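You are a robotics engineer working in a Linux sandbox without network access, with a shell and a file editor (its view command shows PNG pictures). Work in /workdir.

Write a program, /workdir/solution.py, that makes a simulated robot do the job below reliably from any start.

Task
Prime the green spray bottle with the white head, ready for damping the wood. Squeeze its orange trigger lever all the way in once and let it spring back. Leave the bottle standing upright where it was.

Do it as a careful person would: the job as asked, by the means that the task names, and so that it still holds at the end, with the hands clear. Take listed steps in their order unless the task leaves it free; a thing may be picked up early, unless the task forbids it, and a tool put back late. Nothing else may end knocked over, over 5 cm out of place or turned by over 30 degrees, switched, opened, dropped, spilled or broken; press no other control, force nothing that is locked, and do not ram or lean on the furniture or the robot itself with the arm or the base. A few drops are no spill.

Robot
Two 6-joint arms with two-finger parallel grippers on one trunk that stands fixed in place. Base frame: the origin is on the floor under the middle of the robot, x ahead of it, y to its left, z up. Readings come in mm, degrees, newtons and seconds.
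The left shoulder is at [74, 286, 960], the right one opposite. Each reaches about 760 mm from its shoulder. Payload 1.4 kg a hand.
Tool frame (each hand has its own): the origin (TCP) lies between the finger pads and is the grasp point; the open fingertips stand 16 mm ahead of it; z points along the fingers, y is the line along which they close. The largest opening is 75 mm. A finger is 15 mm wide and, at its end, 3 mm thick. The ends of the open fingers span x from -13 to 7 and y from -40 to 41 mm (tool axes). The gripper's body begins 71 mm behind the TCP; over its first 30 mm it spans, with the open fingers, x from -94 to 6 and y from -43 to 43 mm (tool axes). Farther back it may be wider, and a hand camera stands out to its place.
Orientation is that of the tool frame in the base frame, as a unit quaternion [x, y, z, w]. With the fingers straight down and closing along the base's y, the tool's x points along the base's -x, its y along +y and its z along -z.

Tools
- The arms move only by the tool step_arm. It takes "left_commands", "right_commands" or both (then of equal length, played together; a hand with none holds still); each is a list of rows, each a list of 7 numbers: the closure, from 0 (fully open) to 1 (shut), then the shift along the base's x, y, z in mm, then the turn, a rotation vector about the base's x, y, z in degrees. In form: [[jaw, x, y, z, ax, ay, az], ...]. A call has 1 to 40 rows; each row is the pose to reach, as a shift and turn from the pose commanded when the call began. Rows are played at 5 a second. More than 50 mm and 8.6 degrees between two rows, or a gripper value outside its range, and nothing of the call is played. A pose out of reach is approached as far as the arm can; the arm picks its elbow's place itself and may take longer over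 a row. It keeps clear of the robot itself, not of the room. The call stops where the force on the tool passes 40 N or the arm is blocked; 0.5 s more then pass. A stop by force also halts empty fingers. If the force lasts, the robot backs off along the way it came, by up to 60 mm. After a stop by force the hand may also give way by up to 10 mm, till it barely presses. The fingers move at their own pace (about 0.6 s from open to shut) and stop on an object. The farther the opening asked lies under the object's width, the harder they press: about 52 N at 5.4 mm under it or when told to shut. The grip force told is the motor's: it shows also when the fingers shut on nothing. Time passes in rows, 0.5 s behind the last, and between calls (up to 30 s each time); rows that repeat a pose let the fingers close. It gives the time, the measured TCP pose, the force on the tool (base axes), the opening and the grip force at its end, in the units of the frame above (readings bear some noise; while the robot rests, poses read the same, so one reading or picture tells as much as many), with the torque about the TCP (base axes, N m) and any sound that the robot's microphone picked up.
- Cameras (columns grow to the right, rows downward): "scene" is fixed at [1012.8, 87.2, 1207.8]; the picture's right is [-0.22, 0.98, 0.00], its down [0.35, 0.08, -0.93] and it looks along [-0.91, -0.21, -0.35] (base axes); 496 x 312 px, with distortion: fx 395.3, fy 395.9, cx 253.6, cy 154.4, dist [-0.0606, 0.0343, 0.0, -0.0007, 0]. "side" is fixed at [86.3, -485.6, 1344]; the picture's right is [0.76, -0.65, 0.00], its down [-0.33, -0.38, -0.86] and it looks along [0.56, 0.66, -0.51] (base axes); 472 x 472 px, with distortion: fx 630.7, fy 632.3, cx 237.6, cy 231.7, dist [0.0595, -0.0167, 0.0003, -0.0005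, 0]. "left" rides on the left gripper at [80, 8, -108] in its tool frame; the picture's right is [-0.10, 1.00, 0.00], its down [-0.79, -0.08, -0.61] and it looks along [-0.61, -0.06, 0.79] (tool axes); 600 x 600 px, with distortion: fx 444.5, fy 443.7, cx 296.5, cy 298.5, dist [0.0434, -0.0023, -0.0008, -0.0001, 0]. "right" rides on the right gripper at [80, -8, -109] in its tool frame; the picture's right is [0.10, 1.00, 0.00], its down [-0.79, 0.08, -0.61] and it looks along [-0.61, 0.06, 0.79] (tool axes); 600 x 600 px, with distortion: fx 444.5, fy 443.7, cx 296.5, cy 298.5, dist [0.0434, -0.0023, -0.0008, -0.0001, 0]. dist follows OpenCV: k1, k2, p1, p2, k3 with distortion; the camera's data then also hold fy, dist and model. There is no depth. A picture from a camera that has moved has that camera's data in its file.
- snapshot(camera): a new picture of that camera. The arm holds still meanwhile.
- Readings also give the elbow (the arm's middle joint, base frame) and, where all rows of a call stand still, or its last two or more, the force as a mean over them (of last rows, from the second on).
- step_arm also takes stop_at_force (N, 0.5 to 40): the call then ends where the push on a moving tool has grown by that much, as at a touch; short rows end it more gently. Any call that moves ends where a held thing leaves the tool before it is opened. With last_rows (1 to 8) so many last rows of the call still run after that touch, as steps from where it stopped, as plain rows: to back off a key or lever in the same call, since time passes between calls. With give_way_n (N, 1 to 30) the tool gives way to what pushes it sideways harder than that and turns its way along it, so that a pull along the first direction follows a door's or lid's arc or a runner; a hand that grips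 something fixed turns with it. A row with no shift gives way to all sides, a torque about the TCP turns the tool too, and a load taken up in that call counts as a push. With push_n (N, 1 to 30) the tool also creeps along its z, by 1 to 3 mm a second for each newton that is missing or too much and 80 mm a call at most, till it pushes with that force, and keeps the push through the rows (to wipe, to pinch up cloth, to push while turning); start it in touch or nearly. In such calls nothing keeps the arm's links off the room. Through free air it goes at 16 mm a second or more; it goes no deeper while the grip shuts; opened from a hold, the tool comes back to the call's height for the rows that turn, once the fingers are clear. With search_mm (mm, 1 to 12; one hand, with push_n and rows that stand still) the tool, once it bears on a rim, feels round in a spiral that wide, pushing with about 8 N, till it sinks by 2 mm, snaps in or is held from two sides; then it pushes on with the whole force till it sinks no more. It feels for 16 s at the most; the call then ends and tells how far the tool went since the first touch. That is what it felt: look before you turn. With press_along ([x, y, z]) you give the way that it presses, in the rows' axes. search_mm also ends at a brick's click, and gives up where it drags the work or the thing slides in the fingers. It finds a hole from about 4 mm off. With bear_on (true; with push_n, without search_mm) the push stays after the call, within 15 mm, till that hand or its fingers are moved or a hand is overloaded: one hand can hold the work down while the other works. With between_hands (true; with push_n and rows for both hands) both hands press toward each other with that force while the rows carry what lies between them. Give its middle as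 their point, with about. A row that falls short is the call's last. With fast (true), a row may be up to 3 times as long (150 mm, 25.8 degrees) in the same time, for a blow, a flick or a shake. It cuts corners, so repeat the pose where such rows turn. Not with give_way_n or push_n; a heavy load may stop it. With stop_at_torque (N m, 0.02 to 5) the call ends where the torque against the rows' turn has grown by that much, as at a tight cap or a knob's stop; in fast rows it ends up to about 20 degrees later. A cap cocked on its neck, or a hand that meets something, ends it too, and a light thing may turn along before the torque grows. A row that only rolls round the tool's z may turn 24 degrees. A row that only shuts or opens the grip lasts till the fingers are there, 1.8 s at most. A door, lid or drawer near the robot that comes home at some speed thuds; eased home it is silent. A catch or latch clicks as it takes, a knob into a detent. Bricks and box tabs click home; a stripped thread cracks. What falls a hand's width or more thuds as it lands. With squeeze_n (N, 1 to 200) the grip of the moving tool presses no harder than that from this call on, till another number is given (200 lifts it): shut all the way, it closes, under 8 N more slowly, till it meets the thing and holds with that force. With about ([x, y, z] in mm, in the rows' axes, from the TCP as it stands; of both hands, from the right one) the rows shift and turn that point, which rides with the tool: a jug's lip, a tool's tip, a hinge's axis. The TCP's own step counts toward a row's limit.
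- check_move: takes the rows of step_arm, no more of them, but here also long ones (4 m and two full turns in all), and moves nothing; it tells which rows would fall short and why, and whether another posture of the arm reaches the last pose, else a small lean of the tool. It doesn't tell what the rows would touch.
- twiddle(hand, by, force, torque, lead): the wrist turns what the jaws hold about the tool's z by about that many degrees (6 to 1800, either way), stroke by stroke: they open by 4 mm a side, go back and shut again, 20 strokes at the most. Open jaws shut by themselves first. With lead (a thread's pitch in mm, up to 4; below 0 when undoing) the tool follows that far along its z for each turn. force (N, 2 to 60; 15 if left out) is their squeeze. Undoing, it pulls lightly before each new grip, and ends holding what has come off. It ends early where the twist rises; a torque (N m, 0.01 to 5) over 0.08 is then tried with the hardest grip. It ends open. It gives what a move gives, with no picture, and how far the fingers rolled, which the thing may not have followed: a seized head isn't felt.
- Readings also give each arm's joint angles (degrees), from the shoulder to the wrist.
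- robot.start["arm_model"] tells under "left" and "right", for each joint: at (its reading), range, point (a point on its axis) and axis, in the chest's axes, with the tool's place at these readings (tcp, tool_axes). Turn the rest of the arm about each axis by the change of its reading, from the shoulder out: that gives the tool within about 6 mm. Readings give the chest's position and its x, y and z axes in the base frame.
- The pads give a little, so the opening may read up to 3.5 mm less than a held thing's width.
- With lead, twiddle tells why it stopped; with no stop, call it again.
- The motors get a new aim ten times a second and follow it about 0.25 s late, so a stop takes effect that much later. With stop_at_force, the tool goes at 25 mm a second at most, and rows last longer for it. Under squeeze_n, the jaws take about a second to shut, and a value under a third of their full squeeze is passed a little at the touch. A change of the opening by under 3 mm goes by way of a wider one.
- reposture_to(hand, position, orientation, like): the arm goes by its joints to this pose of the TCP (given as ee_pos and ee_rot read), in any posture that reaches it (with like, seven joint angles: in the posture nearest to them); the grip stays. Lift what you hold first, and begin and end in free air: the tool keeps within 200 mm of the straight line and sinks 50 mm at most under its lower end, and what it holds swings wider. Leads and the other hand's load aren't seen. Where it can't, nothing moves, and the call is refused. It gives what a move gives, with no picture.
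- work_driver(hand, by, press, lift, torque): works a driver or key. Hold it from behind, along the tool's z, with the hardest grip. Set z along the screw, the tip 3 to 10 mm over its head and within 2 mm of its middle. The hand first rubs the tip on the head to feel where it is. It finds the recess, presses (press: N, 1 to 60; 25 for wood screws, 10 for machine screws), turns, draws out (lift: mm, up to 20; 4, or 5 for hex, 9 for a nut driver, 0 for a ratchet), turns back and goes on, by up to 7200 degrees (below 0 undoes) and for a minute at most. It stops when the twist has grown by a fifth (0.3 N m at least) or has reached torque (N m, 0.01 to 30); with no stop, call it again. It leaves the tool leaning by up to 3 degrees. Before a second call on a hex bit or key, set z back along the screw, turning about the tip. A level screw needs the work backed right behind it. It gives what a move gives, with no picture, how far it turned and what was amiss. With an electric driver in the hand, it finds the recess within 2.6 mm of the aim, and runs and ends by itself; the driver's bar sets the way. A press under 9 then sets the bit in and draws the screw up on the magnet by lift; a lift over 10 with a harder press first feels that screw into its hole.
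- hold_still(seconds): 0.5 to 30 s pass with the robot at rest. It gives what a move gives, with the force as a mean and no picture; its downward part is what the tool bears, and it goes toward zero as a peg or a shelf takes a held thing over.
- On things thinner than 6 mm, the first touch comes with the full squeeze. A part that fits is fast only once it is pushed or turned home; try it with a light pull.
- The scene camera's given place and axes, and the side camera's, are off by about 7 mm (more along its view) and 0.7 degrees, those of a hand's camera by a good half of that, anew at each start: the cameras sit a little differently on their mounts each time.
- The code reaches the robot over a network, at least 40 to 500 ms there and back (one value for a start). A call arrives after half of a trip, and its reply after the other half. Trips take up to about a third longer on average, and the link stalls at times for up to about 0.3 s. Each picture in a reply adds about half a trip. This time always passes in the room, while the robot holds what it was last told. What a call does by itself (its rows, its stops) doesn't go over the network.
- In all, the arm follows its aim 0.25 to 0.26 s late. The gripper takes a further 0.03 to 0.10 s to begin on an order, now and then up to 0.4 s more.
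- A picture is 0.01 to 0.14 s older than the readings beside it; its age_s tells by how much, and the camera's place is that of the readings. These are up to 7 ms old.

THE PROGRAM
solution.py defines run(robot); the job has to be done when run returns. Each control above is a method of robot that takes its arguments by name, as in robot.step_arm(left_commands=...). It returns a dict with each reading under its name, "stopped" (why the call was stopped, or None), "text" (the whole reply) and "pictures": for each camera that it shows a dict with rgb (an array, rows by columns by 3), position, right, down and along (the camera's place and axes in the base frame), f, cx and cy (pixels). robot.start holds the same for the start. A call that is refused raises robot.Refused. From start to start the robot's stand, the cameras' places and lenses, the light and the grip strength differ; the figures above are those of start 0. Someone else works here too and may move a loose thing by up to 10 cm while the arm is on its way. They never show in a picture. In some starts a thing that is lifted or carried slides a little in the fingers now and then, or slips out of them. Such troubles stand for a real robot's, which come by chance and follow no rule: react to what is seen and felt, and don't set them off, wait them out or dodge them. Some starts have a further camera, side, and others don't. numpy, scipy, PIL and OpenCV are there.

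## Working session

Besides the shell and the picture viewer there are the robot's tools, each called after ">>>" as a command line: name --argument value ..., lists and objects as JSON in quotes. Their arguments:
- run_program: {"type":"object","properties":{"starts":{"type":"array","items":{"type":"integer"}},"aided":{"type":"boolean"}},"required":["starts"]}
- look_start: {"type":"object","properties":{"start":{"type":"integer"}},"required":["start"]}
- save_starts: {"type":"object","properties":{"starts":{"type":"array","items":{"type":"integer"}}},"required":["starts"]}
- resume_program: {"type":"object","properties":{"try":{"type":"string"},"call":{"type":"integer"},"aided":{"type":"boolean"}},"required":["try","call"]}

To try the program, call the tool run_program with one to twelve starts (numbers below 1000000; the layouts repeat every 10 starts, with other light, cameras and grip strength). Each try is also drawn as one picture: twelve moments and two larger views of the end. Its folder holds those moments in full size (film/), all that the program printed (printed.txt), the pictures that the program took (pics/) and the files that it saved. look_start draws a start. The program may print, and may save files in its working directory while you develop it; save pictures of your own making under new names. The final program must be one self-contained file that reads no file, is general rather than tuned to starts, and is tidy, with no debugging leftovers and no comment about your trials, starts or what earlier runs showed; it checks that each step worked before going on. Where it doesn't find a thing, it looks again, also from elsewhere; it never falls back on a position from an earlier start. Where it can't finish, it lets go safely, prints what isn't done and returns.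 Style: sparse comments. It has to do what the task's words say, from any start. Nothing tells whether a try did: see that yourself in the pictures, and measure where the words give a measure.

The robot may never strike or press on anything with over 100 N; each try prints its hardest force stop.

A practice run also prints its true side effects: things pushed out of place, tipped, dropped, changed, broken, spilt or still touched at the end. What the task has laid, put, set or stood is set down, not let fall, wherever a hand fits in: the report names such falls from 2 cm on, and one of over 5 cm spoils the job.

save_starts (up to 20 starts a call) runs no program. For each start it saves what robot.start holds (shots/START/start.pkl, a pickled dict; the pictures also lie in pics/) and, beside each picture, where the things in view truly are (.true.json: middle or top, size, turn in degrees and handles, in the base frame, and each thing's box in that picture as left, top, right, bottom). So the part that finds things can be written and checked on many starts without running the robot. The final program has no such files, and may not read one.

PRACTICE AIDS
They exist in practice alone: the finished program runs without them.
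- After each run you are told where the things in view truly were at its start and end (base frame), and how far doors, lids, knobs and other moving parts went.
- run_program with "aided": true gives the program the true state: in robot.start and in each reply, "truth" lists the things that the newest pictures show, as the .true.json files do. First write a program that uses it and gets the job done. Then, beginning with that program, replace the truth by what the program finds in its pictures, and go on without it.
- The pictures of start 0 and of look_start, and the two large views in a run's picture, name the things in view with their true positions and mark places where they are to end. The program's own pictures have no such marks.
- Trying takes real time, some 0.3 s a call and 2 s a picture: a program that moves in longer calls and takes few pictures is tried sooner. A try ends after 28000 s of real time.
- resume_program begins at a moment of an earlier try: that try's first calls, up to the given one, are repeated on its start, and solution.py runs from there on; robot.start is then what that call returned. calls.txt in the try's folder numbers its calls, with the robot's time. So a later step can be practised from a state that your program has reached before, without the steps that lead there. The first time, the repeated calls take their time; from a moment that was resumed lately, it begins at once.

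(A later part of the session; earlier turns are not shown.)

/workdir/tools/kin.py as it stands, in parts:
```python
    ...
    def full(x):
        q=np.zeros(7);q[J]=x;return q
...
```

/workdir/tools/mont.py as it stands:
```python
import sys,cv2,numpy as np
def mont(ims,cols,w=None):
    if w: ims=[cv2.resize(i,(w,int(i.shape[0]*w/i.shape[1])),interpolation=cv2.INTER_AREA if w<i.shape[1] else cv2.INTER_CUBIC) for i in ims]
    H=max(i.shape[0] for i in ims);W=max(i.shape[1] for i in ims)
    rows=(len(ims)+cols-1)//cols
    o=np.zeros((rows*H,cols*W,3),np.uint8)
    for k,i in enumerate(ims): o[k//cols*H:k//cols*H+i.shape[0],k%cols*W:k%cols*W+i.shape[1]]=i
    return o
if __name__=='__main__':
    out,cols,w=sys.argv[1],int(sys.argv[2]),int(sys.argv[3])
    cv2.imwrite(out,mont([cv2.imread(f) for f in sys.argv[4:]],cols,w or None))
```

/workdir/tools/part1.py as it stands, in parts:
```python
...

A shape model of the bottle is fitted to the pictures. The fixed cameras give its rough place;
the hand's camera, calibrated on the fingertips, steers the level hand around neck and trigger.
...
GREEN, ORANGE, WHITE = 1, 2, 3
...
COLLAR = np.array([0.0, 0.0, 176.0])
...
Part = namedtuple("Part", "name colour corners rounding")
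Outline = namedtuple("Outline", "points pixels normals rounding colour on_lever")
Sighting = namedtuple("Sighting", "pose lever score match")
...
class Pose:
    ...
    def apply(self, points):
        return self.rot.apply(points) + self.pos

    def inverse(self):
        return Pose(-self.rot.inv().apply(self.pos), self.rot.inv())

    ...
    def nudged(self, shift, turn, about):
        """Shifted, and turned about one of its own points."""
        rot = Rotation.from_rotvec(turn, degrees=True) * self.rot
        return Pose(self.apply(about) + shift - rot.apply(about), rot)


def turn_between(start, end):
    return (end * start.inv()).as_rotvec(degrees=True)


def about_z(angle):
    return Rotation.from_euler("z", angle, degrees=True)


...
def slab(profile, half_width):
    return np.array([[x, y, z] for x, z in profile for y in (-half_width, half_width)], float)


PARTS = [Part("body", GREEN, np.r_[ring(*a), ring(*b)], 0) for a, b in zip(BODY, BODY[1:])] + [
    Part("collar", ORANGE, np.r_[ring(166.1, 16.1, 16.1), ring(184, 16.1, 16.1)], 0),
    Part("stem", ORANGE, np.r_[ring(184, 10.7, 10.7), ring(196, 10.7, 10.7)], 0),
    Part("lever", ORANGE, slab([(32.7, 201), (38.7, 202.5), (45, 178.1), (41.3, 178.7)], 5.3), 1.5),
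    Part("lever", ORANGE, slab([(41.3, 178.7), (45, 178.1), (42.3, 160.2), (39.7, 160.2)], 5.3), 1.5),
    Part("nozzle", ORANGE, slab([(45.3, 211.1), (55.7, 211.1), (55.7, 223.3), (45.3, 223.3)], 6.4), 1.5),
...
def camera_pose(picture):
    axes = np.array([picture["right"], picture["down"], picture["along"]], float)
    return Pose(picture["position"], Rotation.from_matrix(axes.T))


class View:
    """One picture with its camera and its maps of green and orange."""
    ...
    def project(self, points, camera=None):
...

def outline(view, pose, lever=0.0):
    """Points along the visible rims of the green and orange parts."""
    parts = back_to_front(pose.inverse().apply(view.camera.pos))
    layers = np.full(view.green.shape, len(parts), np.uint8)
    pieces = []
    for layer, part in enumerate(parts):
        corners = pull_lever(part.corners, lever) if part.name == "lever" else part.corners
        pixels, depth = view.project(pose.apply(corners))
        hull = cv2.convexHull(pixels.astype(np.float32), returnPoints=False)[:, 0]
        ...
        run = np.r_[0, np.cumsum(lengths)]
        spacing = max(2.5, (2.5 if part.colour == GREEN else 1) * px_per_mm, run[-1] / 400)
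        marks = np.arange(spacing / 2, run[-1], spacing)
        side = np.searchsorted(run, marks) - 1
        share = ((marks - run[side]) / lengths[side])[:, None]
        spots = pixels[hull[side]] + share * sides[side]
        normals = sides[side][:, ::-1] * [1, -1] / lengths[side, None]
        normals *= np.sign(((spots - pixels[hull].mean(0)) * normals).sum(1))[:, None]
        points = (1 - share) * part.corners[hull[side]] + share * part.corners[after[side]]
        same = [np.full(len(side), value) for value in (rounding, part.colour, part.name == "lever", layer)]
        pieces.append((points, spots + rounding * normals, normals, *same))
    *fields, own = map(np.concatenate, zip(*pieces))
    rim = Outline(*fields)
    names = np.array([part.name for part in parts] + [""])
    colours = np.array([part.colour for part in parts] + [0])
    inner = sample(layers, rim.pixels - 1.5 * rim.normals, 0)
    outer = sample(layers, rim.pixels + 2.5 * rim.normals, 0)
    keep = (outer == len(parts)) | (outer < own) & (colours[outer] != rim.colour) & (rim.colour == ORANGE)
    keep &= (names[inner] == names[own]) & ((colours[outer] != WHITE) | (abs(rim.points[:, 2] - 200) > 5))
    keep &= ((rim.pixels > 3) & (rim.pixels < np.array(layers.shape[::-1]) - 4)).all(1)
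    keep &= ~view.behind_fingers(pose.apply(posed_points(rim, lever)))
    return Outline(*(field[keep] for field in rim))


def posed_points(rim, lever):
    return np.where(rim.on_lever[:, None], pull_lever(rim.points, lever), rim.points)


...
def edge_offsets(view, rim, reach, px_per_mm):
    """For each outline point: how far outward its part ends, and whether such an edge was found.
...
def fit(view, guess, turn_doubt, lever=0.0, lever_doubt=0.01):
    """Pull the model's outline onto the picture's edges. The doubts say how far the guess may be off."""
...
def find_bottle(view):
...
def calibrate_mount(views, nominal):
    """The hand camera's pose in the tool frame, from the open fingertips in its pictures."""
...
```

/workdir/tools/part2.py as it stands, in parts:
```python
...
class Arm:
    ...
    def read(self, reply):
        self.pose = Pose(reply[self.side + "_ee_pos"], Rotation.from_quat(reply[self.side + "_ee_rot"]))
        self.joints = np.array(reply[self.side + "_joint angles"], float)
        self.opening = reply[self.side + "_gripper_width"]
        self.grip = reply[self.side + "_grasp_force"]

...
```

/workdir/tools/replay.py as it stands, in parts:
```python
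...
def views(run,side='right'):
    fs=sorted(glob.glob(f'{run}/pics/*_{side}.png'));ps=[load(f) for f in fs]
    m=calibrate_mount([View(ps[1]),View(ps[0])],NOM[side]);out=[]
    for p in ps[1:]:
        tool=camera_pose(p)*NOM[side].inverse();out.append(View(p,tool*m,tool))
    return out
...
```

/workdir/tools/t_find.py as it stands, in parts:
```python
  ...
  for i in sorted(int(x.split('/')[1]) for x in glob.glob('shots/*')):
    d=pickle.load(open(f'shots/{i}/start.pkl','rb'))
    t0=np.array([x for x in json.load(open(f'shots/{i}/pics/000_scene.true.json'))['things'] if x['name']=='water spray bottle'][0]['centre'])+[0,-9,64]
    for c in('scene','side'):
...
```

```bash
cd /workdir && cat > tools/data.py <<'E'
import sys,pickle,json,glob,re;sys.path.insert(0,'.');sys.path.insert(0,'tools')
import part1 as P
from part1 import *
from mont import mont
np.set_printoptions(precision=1,suppress=True,linewidth=200)
def load(f):
    p=json.load(open(f[:-4]+'.json'));p['rgb']=cv2.imread(f)[...,::-1].copy();return p
NOM={'right':Pose([80,-8,-109],Rotation.from_matrix(np.array([[.102,.995,0],[-.787,.08,-.61],[-.609,.059,.791]]).T)),
     'left':Pose([80,8,-109],Rotation.from_matrix(np.array([[-.102,.995,0],[-.787,-.08,-.61],[-.609,-.059,.791]]).T))}
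def views(run,side='right'):
    fs=sorted(glob.glob(f'{run}/pics/*_{side}.png'));ps=[load(f) for f in fs]
    try: op=json.load(open(run+'/openings.json'));op=[o for s,o in op if s==side]
    except IOError:
        op=[75]*(len(ps)-1)
        if '008_' in run: op[-4:-2]=[51,51]
    if len(ps)<2: return []
    m=calibrate_mount([View(ps[1]),View(ps[0])],NOM[side]);out=[]
    for p,o in zip(ps[1:],op):
        tool=camera_pose(p)*NOM[side].inverse();out.append(View(p,tool*m,tool,o))
    return out
def draw(v,s,size=640,half=58):
    rim=P.outline(v,s.pose,s.lever);c,z=v.project(s.pose.apply([[15,0,180.]]));e,ok=edge_offsets(v,rim,max(3,1.5*v.focal[0]/z[0]),v.focal[0]/z[0]);r=int(half*v.focal[0]/z[0]);x0,y0=c[0]-r;k=size/2/r
    M=np.array([[k,0,-x0*k],[0,k,-y0*k]])
    im=cv2.warpAffine((255*np.clip(v.image[...,::-1]/255,0,1)**.65).astype(np.uint8),M,(size,size),flags=cv2.INTER_CUBIC)
    for q,o,d,n in zip(rim.pixels,ok,e,rim.normals):
        cv2.circle(im,tuple(int(round(t)) for t in (q-[x0,y0])*k),1,((255,0,0) if abs(d)<1.5 else (0,255,255)) if o else (0,0,255),-1)
        if o and abs(d)>=1.5: cv2.circle(im,tuple(int(round(t)) for t in (q+d*n-[x0,y0])*k),1,(255,0,255),-1)
    return im
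def show(s): return 'NONE' if s is None else f"{s.pose.apply(COLLAR)} {s.pose.rot.as_euler('zyx',degrees=True)} lv {s.lever:.1f} sc {s.score:.0f} m {s.match:.2f}"
E
cat > tools/cal.py <<'E'
from data import *
import inspect,os
ZS=[1,8,75,87,97,107,117,125,131,136,141,148,166]
D0=dict(rc=16.1,c0=166.1,c1=184,rs=10.7,ax=32.7,fx=38.7,kx=45,kz=178.1,jx=41.3,jz=178.7,ex=42.3,ez=160.2,bx=39.7,bz=160.2,tw=5.3,tr=1.5,n0=45.3,n1=55.7,nz0=211.1,nz1=223.3,nw=6.4,nr=1.5,p0=.5,p1=.25)
B=np.array([(1, 33.5, 21.2), (8, 40.8, 25.8), (75, 40.8, 26.1), (87, 39.3, 25.1), (97, 35.0, 22.4),(107, 30.5, 19.8), (117, 25.5, 18.4), (127, 20.2, 17.3), (135, 15.8, 15.2),(141, 13.7, 13.5), (148, 13.2, 13.1), (166, 13.2, 13.2)])
for z in ZS: D0[f'a{z}']=np.interp(z,B[:,0],B[:,1]);D0[f'b{z}']=np.interp(z,B[:,0],B[:,2])
HEAD=PARTS[-2:]
def build(D):
    def ring(z,a,b):
        pw=2/(2+np.interp(z,[95,120,145],[D['p0'],D['p1'],0]));t=np.linspace(0,2*np.pi,32,endpoint=False);u=np.c_[np.cos(t),np.sin(t)]
        return np.c_[np.sign(u)*abs(u)**pw*[a,b],np.full(32,z)]
    R=[ring(z,D[f'a{z}'],D[f'b{z}']) for z in ZS];d=type('d',(),D)
    return [Part('body',GREEN,np.r_[a,b],0) for a,b in zip(R,R[1:])]+[
     Part('collar',ORANGE,np.r_[ring(d.c0,d.rc,d.rc),ring(d.c1,d.rc,d.rc)],0),Part('stem',ORANGE,np.r_[ring(d.c1,d.rs,d.rs),ring(196,d.rs,d.rs)],0),
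     Part('lever',ORANGE,slab([(d.ax,201),(d.fx,202.5),(d.kx,d.kz),(d.jx,d.jz)],d.tw),d.tr),Part('lever',ORANGE,slab([(d.jx,d.jz),(d.kx,d.kz),(d.ex,d.ez),(d.bx,d.bz)],d.tw),d.tr),
     Part('nozzle',ORANGE,slab([(d.n0,d.nz0),(d.n1,d.nz0),(d.n1,d.nz1),(d.n0,d.nz1)],d.nw),d.nr)]+HEAD
src=inspect.getsource(P.outline).replace("points = (1 - share) * part.corners[hull[side]] + share * part.corners[after[side]]","X=EXT[id(part)];points = (1 - share) * X[hull[side]] + share * X[after[side]]").replace('def outline','def outline_x').replace("posed_points(rim, lever)","posed_points(rim._replace(points=rim.points[:,:3]), lever)")
P.EXT={};exec(src,P.__dict__)
keys=list(D0);nk=len(keys)
def use(D):
    P.PARTS=build(D);Ps=[build({**D,k:D[k]+.01}) for k in keys];P.EXT.clear()
    for i,p in enumerate(P.PARTS): P.EXT[id(p)]=np.concatenate([p.corners]+[np.c_[(q[i].corners-p.corners)/.01,np.full(len(p.corners),(q[i].rounding-p.rounding)/.01)] for q in Ps],1)
def collect():
    F=[]
    for run in sys.argv[1:]:
        vs=views(run);ss=[find_bottle(v) if v.opening>70 else None for v in vs]
        good=[s for s in ss if s and s.match>.55];rot=Rotation.from_rotvec(np.median([s.pose.rot.as_rotvec() for s in good],0));last=None
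        for v,s in zip(vs,ss):
            s=s or last
            if s is None: continue
            s=fit(v,Pose(s.pose.apply(COLLAR)-rot.apply(COLLAR),rot),[1,1,1],0 if v.opening>70 else 20)
            if s and s.match>.4: F.append([v,s.pose,s.lever,run,None]);last=s
    for i in range(20):
        d=pickle.load(open(f'shots/{i}/start.pkl','rb'))
        t0=np.array([x for x in json.load(open(f'shots/{i}/pics/000_scene.true.json'))['things'] if x['name']=='water spray bottle'][0]['centre'])+[0,-9,64]
        for c in('scene','side'):
            if c in d['pictures']:
                v=View(d['pictures'][c]);s=find_bottle(v)
                if s: F.append([v,s.pose,0,None,t0])
    return F
if __name__=='__main__':
  D=pickle.load(open('v/D2.pkl','rb')) if os.path.exists('v/D2.pkl') else dict(D0);use(D);F=collect();print(len(F))
  for rch in (2,2,1.5,1.5,1.5,1,1,1,1,1,1,1):
    use(D);N=nk+6*len(F);H=np.zeros((N,N));g=np.zeros(N);med=[]
    def add(idx,J,r): H[np.ix_(idx,idx)]+=J.T@J;g[idx]+=J.T@r
    for j,(v,pose,lv,run,t0) in enumerate(F):
        rim=P.outline_x(v,pose,lv);k=v.focal[0]/v.project(pose.apply(COLLAR[None]))[1][0];reach=max(3,rch*k)
        e,ok=edge_offsets(v,rim,reach,k);rim=Outline(*(f[ok] for f in rim));e=e[ok];X=rim.points
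        def res(pose,pts): return ((v.project(pose.apply(posed_points(rim._replace(points=pts),lv)))[0]-rim.pixels)*rim.normals).sum(1)+rim.rounding-e
        r=res(pose,X[:,:3]);G=np.stack([(res(pose,X[:,:3]+.01*a)-r)/.01 for a in np.eye(3)]+[np.full(len(r),k)],1)
        J=np.c_[(X[:,3:].reshape(len(r),nk,4)*G[:,None]).sum(-1),np.stack([(res(pose.nudged(a[:3]*.01,a[3:]*.01,COLLAR),X[:,:3])-r)/.01 for a in np.eye(6)],1)]
        w=1/np.sqrt(1+(r/(reach/4))**2)*(1 if run else .7);med.append(np.median(abs(r)));b=nk+6*j
        add(np.r_[:nk,b:b+6],J*w[:,None],r*w)
        if run is None:
            add(np.r_[b+3:b+6],np.eye(3)*4,4*turn_between(about_z(90),pose.rot));add(np.r_[b:b+3],np.eye(3)*.5,(pose.apply(COLLAR)-t0)*.5)
        elif j and F[j-1][3]==run:
            q=F[j-1][1];add(np.r_[b-6:b+6],np.c_[-np.eye(6),np.eye(6)]*np.r_[1,1,1,4,4,4][:,None],np.r_[pose.apply(COLLAR)-q.apply(COLLAR),4*turn_between(q.rot,pose.rot)])
    for i,k in enumerate(keys):
        s=30 if k=='c0' else 5 if k[0]=='p' else .8
        add([i],np.array([[s]]),np.array([(D[k]-D0[k])*s]))
    x=-np.linalg.solve(H,g)*1.3
    for i,k in enumerate(keys): D[k]+=x[i]
    for j,f in enumerate(F): b=nk+6*j;f[1]=f[1].nudged(x[b:b+3],x[b+3:b+6],COLLAR)
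    print(rch,np.round(np.mean(med[:-39]),3),np.round(np.mean(med[-39:]),3),abs(x[:nk]).max().round(2))
  print({k:round(float(v),2) for k,v in D.items()});pickle.dump(D,open('v/D2.pkl','wb'));use(D)
  for v,pose,lv,run,t0 in F:
    if run: print(run,(v.tool.inverse()*pose).apply(COLLAR),pose.apply(COLLAR),pose.rot.as_euler('zyx',degrees=True))
  E=np.array([f[0].camera.rot.inv().apply(f[1].apply(COLLAR)-f[4]) for f in F if f[3] is None]);print(E.mean(0),E.std(0),np.mean([f[1].apply(COLLAR)-f[4] for f in F if f[3] is None],0))
  idx=[i for i,f in enumerate(F) if f[2]>10][::2]
  cv2.imwrite('v/a.png',mont([draw(F[i-1][0],Sighting(F[i-1][1],0,0,0),half=75) for i in idx[:6]],3))
E
export OMP_NUM_THREADS=1 OPENBLAS_NUM_THREADS=1; time python tools/cal.py runs/008_start*
```

```text
109
2 0.787 0.282 1.66
2 0.61 0.352 0.86
1.5 0.542 0.385 0.45
1.5 0.525 0.393 0.38
1.5 0.519 0.397 0.31
1 0.488 0.405 0.42
1 0.477 0.397 0.43
1 0.47 0.39 0.37
1 0.509 0.387 0.91
1 0.538 0.389 1.48
1 0.521 0.39 1.65
1 0.51 0.389 1.81
{'rc': 16.4, 'c0': 166.08, 'c1': 183.05, 'rs': 10.65, 'ax': 34.61, 'fx': 36.97, 'kx': 43.13, 'kz': 176.37, 'jx': 42.14, 'jz': 179.68, 'ex': 40.59, 'ez': 161.39, 'bx': 40.86, 'bz': 159.69, 'tw': 4.69, 'tr': 3.46, 'n0': 42.3, 'n1': 56.95, 'nz0': 209.1, 'nz1': 222.63, 'nw': 7.25, 'nr': 0.21, 'p0': 0.39, 'p1': 0.16, 'a1': 33.58, 'b1': 20.87, 'a8': 41.02, 'b8': 26.76, 'a75': 40.53, 'b75': 27.56, 'a87': 38.7, 'b87': 26.16, 'a97': 34.74, 'b97': 22.14, 'a107': 29.6, 'b107': 20.18, 'a117': 24.7, 'b117': 19.21, 'a125': 20.77, 'b125': 17.8, 'a131': 17.65, 'b131': 17.95, 'a136': 15.09, 'b136': 17.35, 'a141': 13.66, 'b141': 14.47, 'a148': 13.38, 'b148': 13.82, 'a166': 13.21, 'b166': 13.11}
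runs/008_start0 [-49.3 -22.3 189.1] [ 575.7 -108.5  956.3] [89.1  1.6 -1.1]
runs/008_start0 [-52.1 -14.8 138.7] [ 576.1 -107.6  956.4] [89.   1.5 -0.7]
runs/008_start0 [-28.3 -13.   93.7] [ 578.  -104.4  954.4] [88.8  1.5 -0.2]
runs/008_start0 [-21.2 -12.4  53.3] [ 579.6 -101.5  954.3] [88.7  1.5  0.4]
runs/008_start0 [-21.4 -15.5  27.3] [ 579.8 -101.   955.3] [88.6  1.9  0.5]
runs/008_start0 [-26.  -18.6   6.1] [ 578.9 -101.8  956.8] [88.6  1.9  0.7]
runs/008_start0 [-19.5 -17.    1. ] [ 579.2 -101.9  956.8] [88.6  1.9  0.8]
runs/008_start0 [-18.5 -15.5   0.8] [ 579.  -101.9  956.8] [88.7  1.9  0.7]
runs/008_start0 [-19.1 -13.9   2.7] [ 578.8 -100.8  956.7] [88.8  2.   0.7]
runs/008_start0 [-22.4 -13.9   2.9] [578.4 -99.9 956.8] [88.9  2.1  0.7]
runs/008_start0 [-24.1  -9.7   4. ] [579.4 -98.4 957.8] [89.1  2.   1. ]
runs/008_start0 [-24.   -9.7   3.8] [579.3 -98.4 957.8] [89.4  2.   1.1]
runs/008_start0 [-23.3 -11.7   2.6] [578.2 -97.3 956.8] [89.5  2.1  0.6]
runs/008_start0 [-21.2 -12.4 121.1] [577.2 -97.8 954. ] [89.7  1.9 -0.1]
runs/008_start1 [-58.7 -15.9 162. ] [663.9 -51.3 974.3] [89.2 -2.4  2.9]
runs/008_start1 [-42.7 -20.2 117.8] [664.4 -54.3 973.7] [89.3 -2.7  3.2]
runs/008_start1 [-27.  -12.9  70.5] [664.2 -53.2 973.2] [89.2 -3.   3.8]
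runs/008_start1 [-23.2 -15.3  40.2] [664.2 -53.7 973.7] [89.  -2.7  3.7]
runs/008_start1 [-23.3 -14.9  21.1] [664.2 -53.4 973.7] [89.  -2.3  3.6]
runs/008_start1 [-21.5 -16.2   0.4] [664.7 -53.3 973.4] [89.  -2.   3.6]
runs/008_start1 [-23.6 -10.3  -1.7] [664.5 -51.  974.9] [89.2 -2.1  4.1]
runs/008_start1 [-23.6 -10.3  -1.7] [664.5 -51.2 974.9] [89.3 -2.   4.1]
runs/008_start1 [-23.9 -11.1  -2.4] [663.5 -48.3 974.4] [89.3 -1.7  3.6]
runs/008_start1 [-29.3  -8.6 114.3] [661.9 -46.2 975.3] [89.4 -1.8  3.2]
runs/008_start2 [-49.3 -10.1 173.3] [575.7 -54.3 964.3] [88.5  2.  -4.2]
runs/008_start2 [-48.8  -7.  125.2] [577.5 -50.2 961.1] [88.4  2.  -3.7]
runs/008_start2 [-25.3 -15.3  76. ] [576.8 -49.5 962.3] [88.3  2.1 -3.3]
runs/008_start2 [-22.3 -15.1  42.3] [577.2 -48.3 962.5] [88.2  1.9 -2.6]
runs/008_start2 [-24.8 -16.6  22.9] [577.7 -47.7 963.5] [88.1  2.1 -2.6]
runs/008_start2 [-32.1 -15.8  -0.3] [577.6 -47.4 964.8] [88.2  2.  -2.5]
runs/008_start2 [-23.9 -15.4  -0.2] [576.1 -46.8 964.8] [88.2  1.7 -2.4]
runs/008_start2 [-25.8 -10.3   0.8] [577.3 -45.3 966. ] [88.1  1.4 -1.8]
runs/008_start2 [-26.  -10.3   1. ] [577.4 -45.3 966.1] [88.1  1.4 -1.8]
runs/008_start2 [-22.6 -11.9  -0.7] [575.9 -43.5 964.4] [88.   1.5 -2.4]
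runs/008_start2 [-17.1 -17.1 118. ] [574.7 -47.1 962.5] [88.2  1.4 -3.3]
runs/008_start3 [-61.3 -11.2 151.4] [560.2 -96.6 978.1] [90.2 -1.  -0.3]
runs/008_start3 [-35.2 -18.7 110.4] [561.3 -99.6 977.4] [90.1 -1.1 -0.2]
runs/008_start3 [-29.1 -15.7  65.3] [ 560.8 -100.2  977.7] [89.9 -1.1 -0.1]
runs/008_start3 [-20.1 -14.2  61.9] [559.7 -97.6 977.8] [89.7 -1.5 -0.1]
runs/008_start3 [-24.2 -13.2  33.4] [ 560.7 -100.   976.7] [89.3 -1.8  0.2]
runs/008_start3 [-13.2 -14.9  15.4] [ 560.7 -100.1  976.2] [89.1 -1.9  0.2]
runs/008_start3 [-22.  -16.2   1.8] [561.2 -99.9 977.1] [89.1 -2.1  0.4]
runs/008_start3 [-22.8 -10.2   1. ] [561.6 -97.8 977.9] [89.3 -2.4  1. ]
runs/008_start3 [-23.1 -10.2   1.4] [562.  -97.6 978.3] [89.3 -2.4  1. ]
runs/008_start3 [-21.4 -13.4  -0.1] [560.9 -97.4 977.1] [89.4 -2.2  0.4]
runs/008_start3 [-17.  -15.7 118.1] [559.6 -96.8 978. ] [89.5 -2.2 -0. ]
runs/008_start4 [-45.2 -11.1 167.7] [674.9 -48.  960.3] [90.5  2.6 -2.5]
runs/008_start4 [-44.6 -17.  119.1] [676.1 -50.8 962.6] [90.4  2.5 -2.3]
runs/008_start4 [-28.5 -14.7  71.8] [675.9 -50.6 964.1] [90.3  2.3 -2. ]
runs/008_start4 [-22.9 -17.   39.4] [676.8 -50.8 965.5] [90.2  2.  -1.6]
runs/008_start4 [-23.3 -16.7  20. ] [677.3 -50.9 966.6] [90.2  2.1 -1.5]
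runs/008_start4 [-25.2 -15.4   0.2] [677.1 -51.3 968.2] [90.1  2.8 -2. ]
runs/008_start4 [-28.6 -10.1  -1.3] [677.  -48.5 967.9] [90.   3.1 -1.4]
runs/008_start4 [-28.6  -9.2  -1.6] [677.7 -49.5 967.9] [90.1  3.3 -1. ]
runs/008_start4 [-29.2 -11.3  -1.8] [677.  -47.5 967.8] [90.1  3.2 -2. ]
runs/008_start4 [-27.2 -11.3 117.6] [676.3 -44.5 963.8] [90.3  3.  -2.3]
runs/008_start5 [-62.4 -19.7 149.9] [552.7 -41.9 983.5] [92.4 -0.8  6.8]
runs/008_start5 [-45.6 -16.3 107.9] [552.7 -47.1 986.8] [92.5 -1.   6.5]
runs/008_start5 [-24.4 -16.4  61.7] [551.8 -48.9 987.9] [92.6 -1.3  6.1]
runs/008_start5 [-24.4 -17.5  34.7] [552.1 -50.1 987.5] [92.6 -1.5  6. ]
runs/008_start5 [-25.  -15.5  18.1] [552.2 -50.7 987.6] [92.6 -1.8  6. ]
runs/008_start5 [-26.7 -16.1   2.7] [552.6 -51.6 987.2] [92.5 -2.1  6.1]
runs/008_start5 [-31.2 -15.9   2. ] [552.6 -52.  988. ] [92.3 -2.1  6.1]
runs/008_start5 [-24.9 -14.2   3.4] [553.2 -51.1 987.3] [92.3 -2.5  6.4]
runs/008_start5 [-19.3 -12.6   1.7] [551.  -49.1 987.2] [92.6 -2.5  6.2]
runs/008_start5 [-21.2 -13.6   3.2] [550.5 -49.2 987.3] [92.7 -2.3  6. ]
runs/008_start5 [-23.2 -10.    3.8] [550.2 -48.  988. ] [92.7 -2.2  6.2]
runs/008_start5 [-23.5  -9.8   4.8] [551.2 -48.1 988.3] [92.8 -2.5  6.5]
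runs/008_start5 [-22.7 -12.2   4.1] [550.2 -48.1 987.3] [92.8 -2.2  6. ]
runs/008_start5 [-23.9  -9.5 121.3] [548.3 -44.  989.9] [92.7 -1.9  6.4]
[-1.4  1.1 -0.8] [4.9 4.4 2.3] [-0.1  0.4 -0.5]
real	4m33.037s
user	3m58.171s
sys	0m6.686s
```

View /workdir/v/a.png

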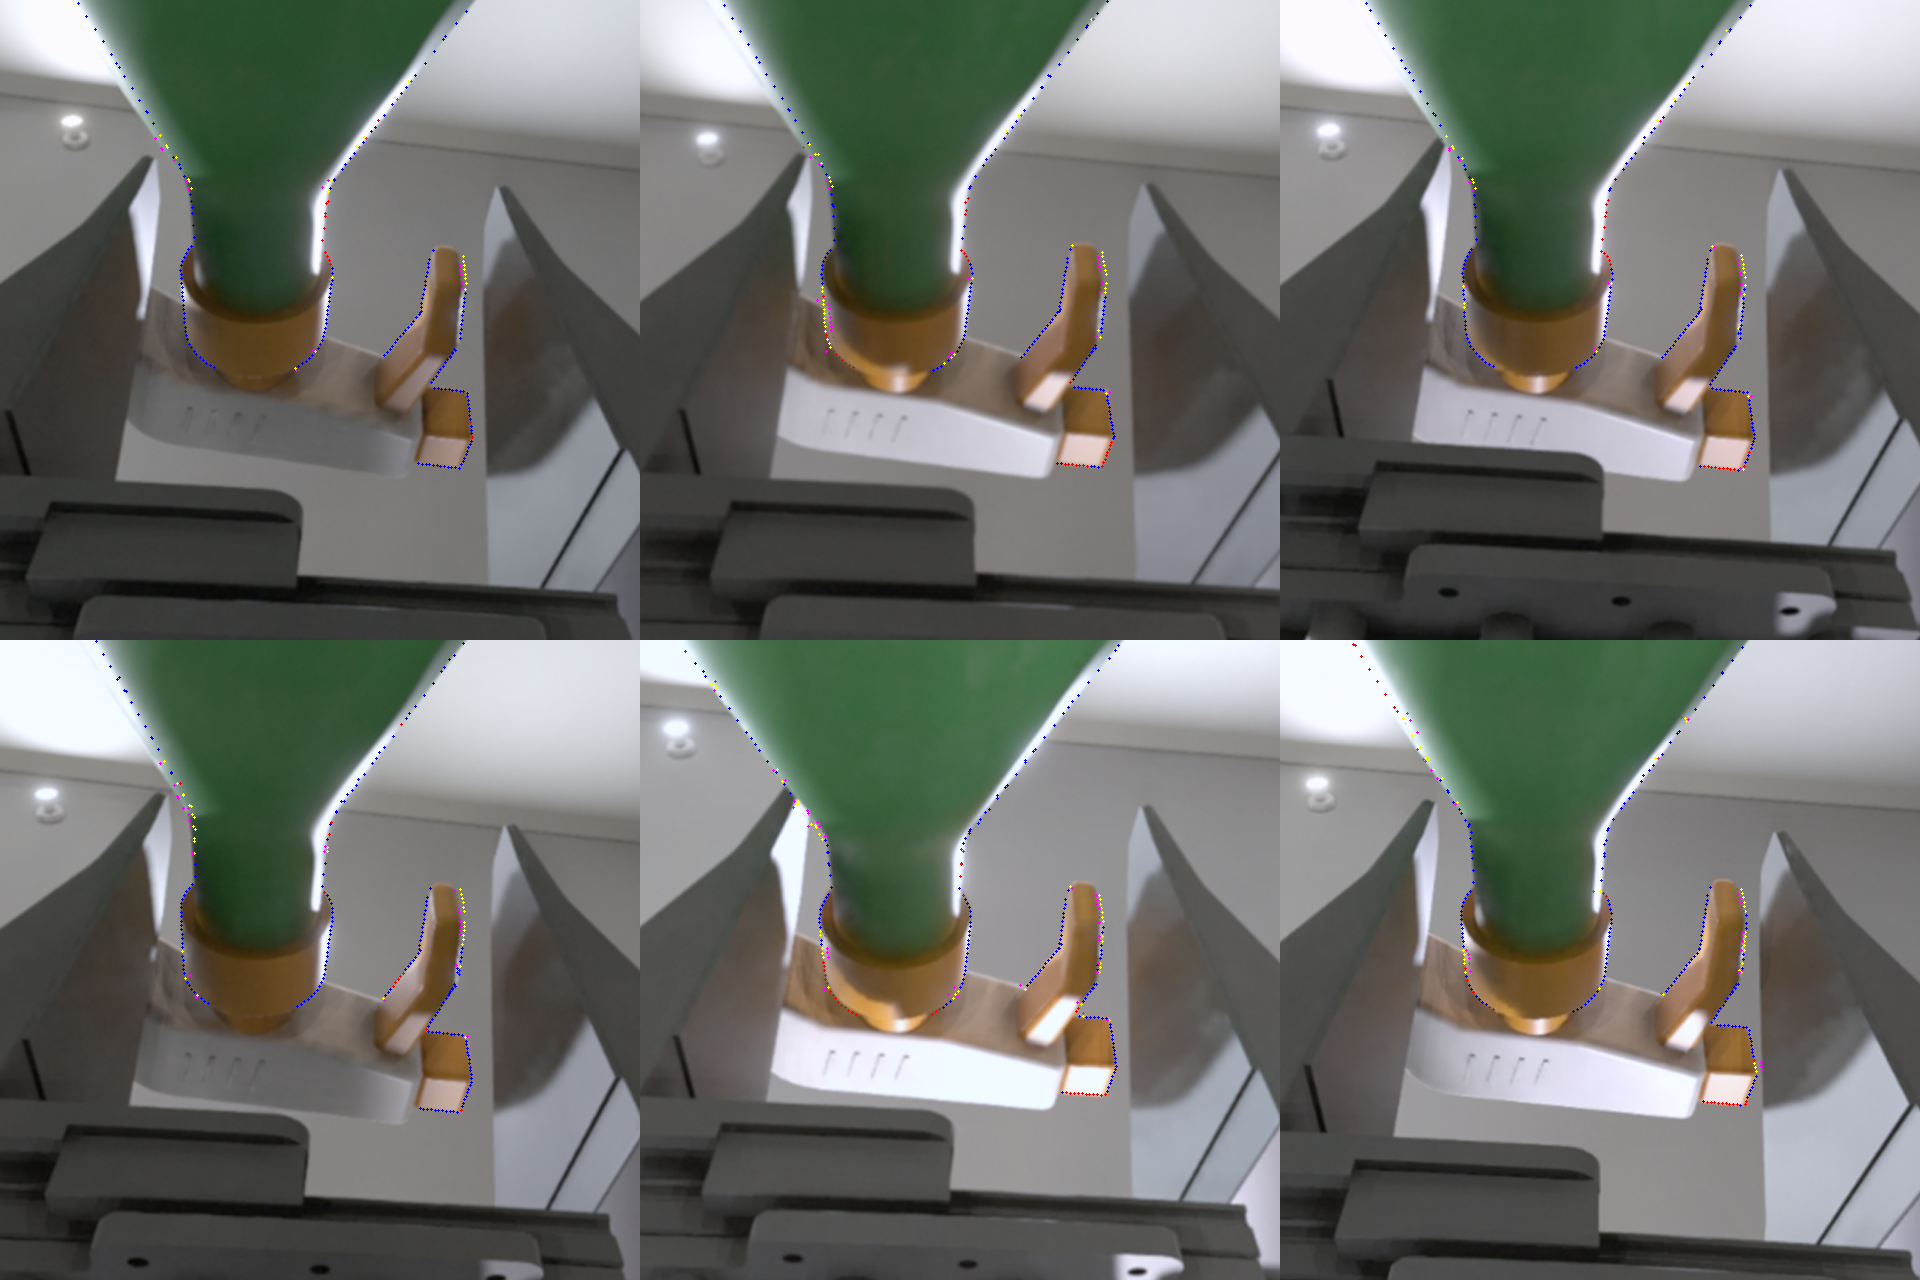

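```bash
cd /workdir && rm v/D2.pkl && python - <<'E'
s=open('tools/cal.py').read()
s=s.replace("s=30 if k=='c0' else 5 if k[0]=='p' else .8","s=300 if k in('c0','tr','nr') else 5 if k[0]=='p' else 1")
s=s.replace("*1.3\n","\n").replace("(2,2,1.5,1.5,1.5,1,1,1,1,1,1,1)","(2,2,1.5,1.5,1.5,1,1,1,1,1)")
s=s.replace("np.interp(z,[95,120,145],[D['p0'],D['p1'],0])","np.interp(z,[85,110,130,148],[D['p0'],D['p1'],D['p2'],0])").replace("p1=.25)","p1=.35,p2=.2)")
s=s.replace("ax=32.7,fx=38.7,kx=45,kz=178.1,jx=41.3,jz=178.7,ex=42.3,ez=160.2,bx=39.7,bz=160.2,tw=5.3,tr=1.5,n0=45.3,n1=55.7,nz0=211.1,nz1=223.3,nw=6.4,nr=1.5","ax=32.2,fx=39.2,kx=45.5,kz=178.1,jx=40.8,jz=178.7,ex=42.8,ez=159.7,bx=39.2,bz=159.7,tw=5.8,tr=1,n0=44.8,n1=56.2,nz0=210.6,nz1=223.8,nw=6.9,nr=1")
s=s.replace("    if run: print(run,","    if run and run[-1] in '04': print(run,")
s=s.replace("for i in idx[:6]],3))","for i in idx[:3]]+[draw(F[i][0],Sighting(F[i][1],20,0,0),half=75) for i in idx[3:6]],3))")
open('tools/cal.py','w').write(s)
E
export OMP_NUM_THREADS=1 OPENBLAS_NUM_THREADS=1; time python tools/cal.py runs/008_start*
```

```text
108
2 0.82 0.29 0.93
2 0.632 0.329 0.7
1.5 0.552 0.363 0.27
1.5 0.533 0.376 0.24
1.5 0.526 0.385 0.19
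1 0.494 0.391 0.34
1 0.482 0.385 0.23
1 0.474 0.379 0.19
1 0.471 0.372 0.17
1 0.465 0.372 0.13
{'rc': 16.45, 'c0': 166.1, 'c1': 183.15, 'rs': 10.66, 'ax': 32.06, 'fx': 39.44, 'kx': 45.63, 'kz': 176.15, 'jx': 39.74, 'jz': 179.5, 'ex': 42.44, 'ez': 159.43, 'bx': 38.67, 'bz': 158.85, 'tw': 5.47, 'tr': 1.0, 'n0': 42.55, 'n1': 56.51, 'nz0': 209.62, 'nz1': 221.93, 'nw': 6.79, 'nr': 1.0, 'p0': 0.45, 'p1': 0.04, 'p2': 0.35, 'a1': 33.59, 'b1': 20.89, 'a8': 40.89, 'b8': 26.65, 'a75': 40.53, 'b75': 27.12, 'a87': 38.73, 'b87': 25.88, 'a97': 34.91, 'b97': 22.6, 'a107': 29.85, 'b107': 21.3, 'a117': 24.82, 'b117': 19.39, 'a125': 20.64, 'b125': 17.29, 'a131': 17.54, 'b131': 16.71, 'a136': 15.08, 'b136': 16.26, 'a141': 13.7, 'b141': 13.96, 'a148': 13.41, 'b148': 13.76, 'a166': 13.29, 'b166': 13.24}
runs/008_start0 [-49.4 -22.4 189.4] [ 576.  -108.6  956.3] [89.1  1.3 -1.1]
runs/008_start0 [-52.2 -14.8 139. ] [ 576.4 -107.6  956.4] [89.1  1.3 -0.7]
runs/008_start0 [-28.3 -13.   93.9] [ 578.2 -104.5  954.4] [88.9  1.3 -0.1]
runs/008_start0 [-21.7 -12.4  53.9] [ 580.2 -101.7  954.8] [88.8  1.2  0.4]
runs/008_start0 [-21.9 -15.6  27.8] [ 580.3 -101.1  955.8] [88.6  1.7  0.5]
runs/008_start0 [-26.4 -18.6   6.5] [ 579.4 -101.9  957.2] [88.6  1.7  0.7]
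runs/008_start0 [-19.8 -17.    1.4] [ 579.6 -102.   957.2] [88.6  1.6  0.8]
runs/008_start0 [-18.8 -15.5   1.2] [ 579.4 -102.   957.2] [88.7  1.7  0.7]
runs/008_start0 [-19.3 -13.9   3.1] [ 579.1 -100.9  957. ] [88.8  1.8  0.8]
runs/008_start0 [-22.7 -13.9   3.2] [578.7 -99.9 957.1] [89.   2.   0.7]
runs/008_start0 [-24.3  -9.7   4.3] [579.7 -98.4 958.1] [89.2  2.1  1. ]
runs/008_start0 [-24.3  -9.7   4.2] [579.6 -98.4 958. ] [89.4  2.   1.1]
runs/008_start0 [-23.6 -11.7   2.9] [578.5 -97.4 957.1] [89.6  2.1  0.6]
runs/008_start0 [-21.2 -12.4 121.2] [577.3 -97.8 954. ] [89.8  1.9 -0.2]
runs/008_start4 [-45.3 -11.2 167.9] [675.1 -48.1 960.3] [90.6  2.4 -2.4]
runs/008_start4 [-44.5 -17.  119.2] [676.1 -50.9 962.4] [90.6  2.3 -2.2]
runs/008_start4 [-28.8 -14.7  72.3] [676.4 -50.7 964.2] [90.4  2.1 -2. ]
runs/008_start4 [-23.2 -17.   39.9] [677.3 -50.9 965.8] [90.3  1.8 -1.5]
runs/008_start4 [-23.9 -16.8  20.5] [677.8 -51.  967.2] [90.3  2.  -1.6]
runs/008_start4 [-25.5 -15.4   0.6] [677.5 -51.3 968.5] [90.1  2.8 -2. ]
runs/008_start4 [-28.6 -10.   -0.7] [677.6 -48.4 968. ] [89.9  3.4 -1.4]
runs/008_start4 [-28.8  -9.4  -0.8] [678.5 -49.7 968.2] [90.   3.6 -0.9]
runs/008_start4 [-29.4 -11.3  -1.5] [677.3 -47.6 968. ] [90.1  3.3 -2. ]
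runs/008_start4 [-27.  -11.4 117.7] [676.5 -44.6 963.6] [90.3  3.  -2.3]
[-1.4  1.1 -0.8] [4.9 4.4 2.3] [-0.1  0.4 -0.4]
real	4m21.613s
user	3m54.593s
sys	0m3.373s
```

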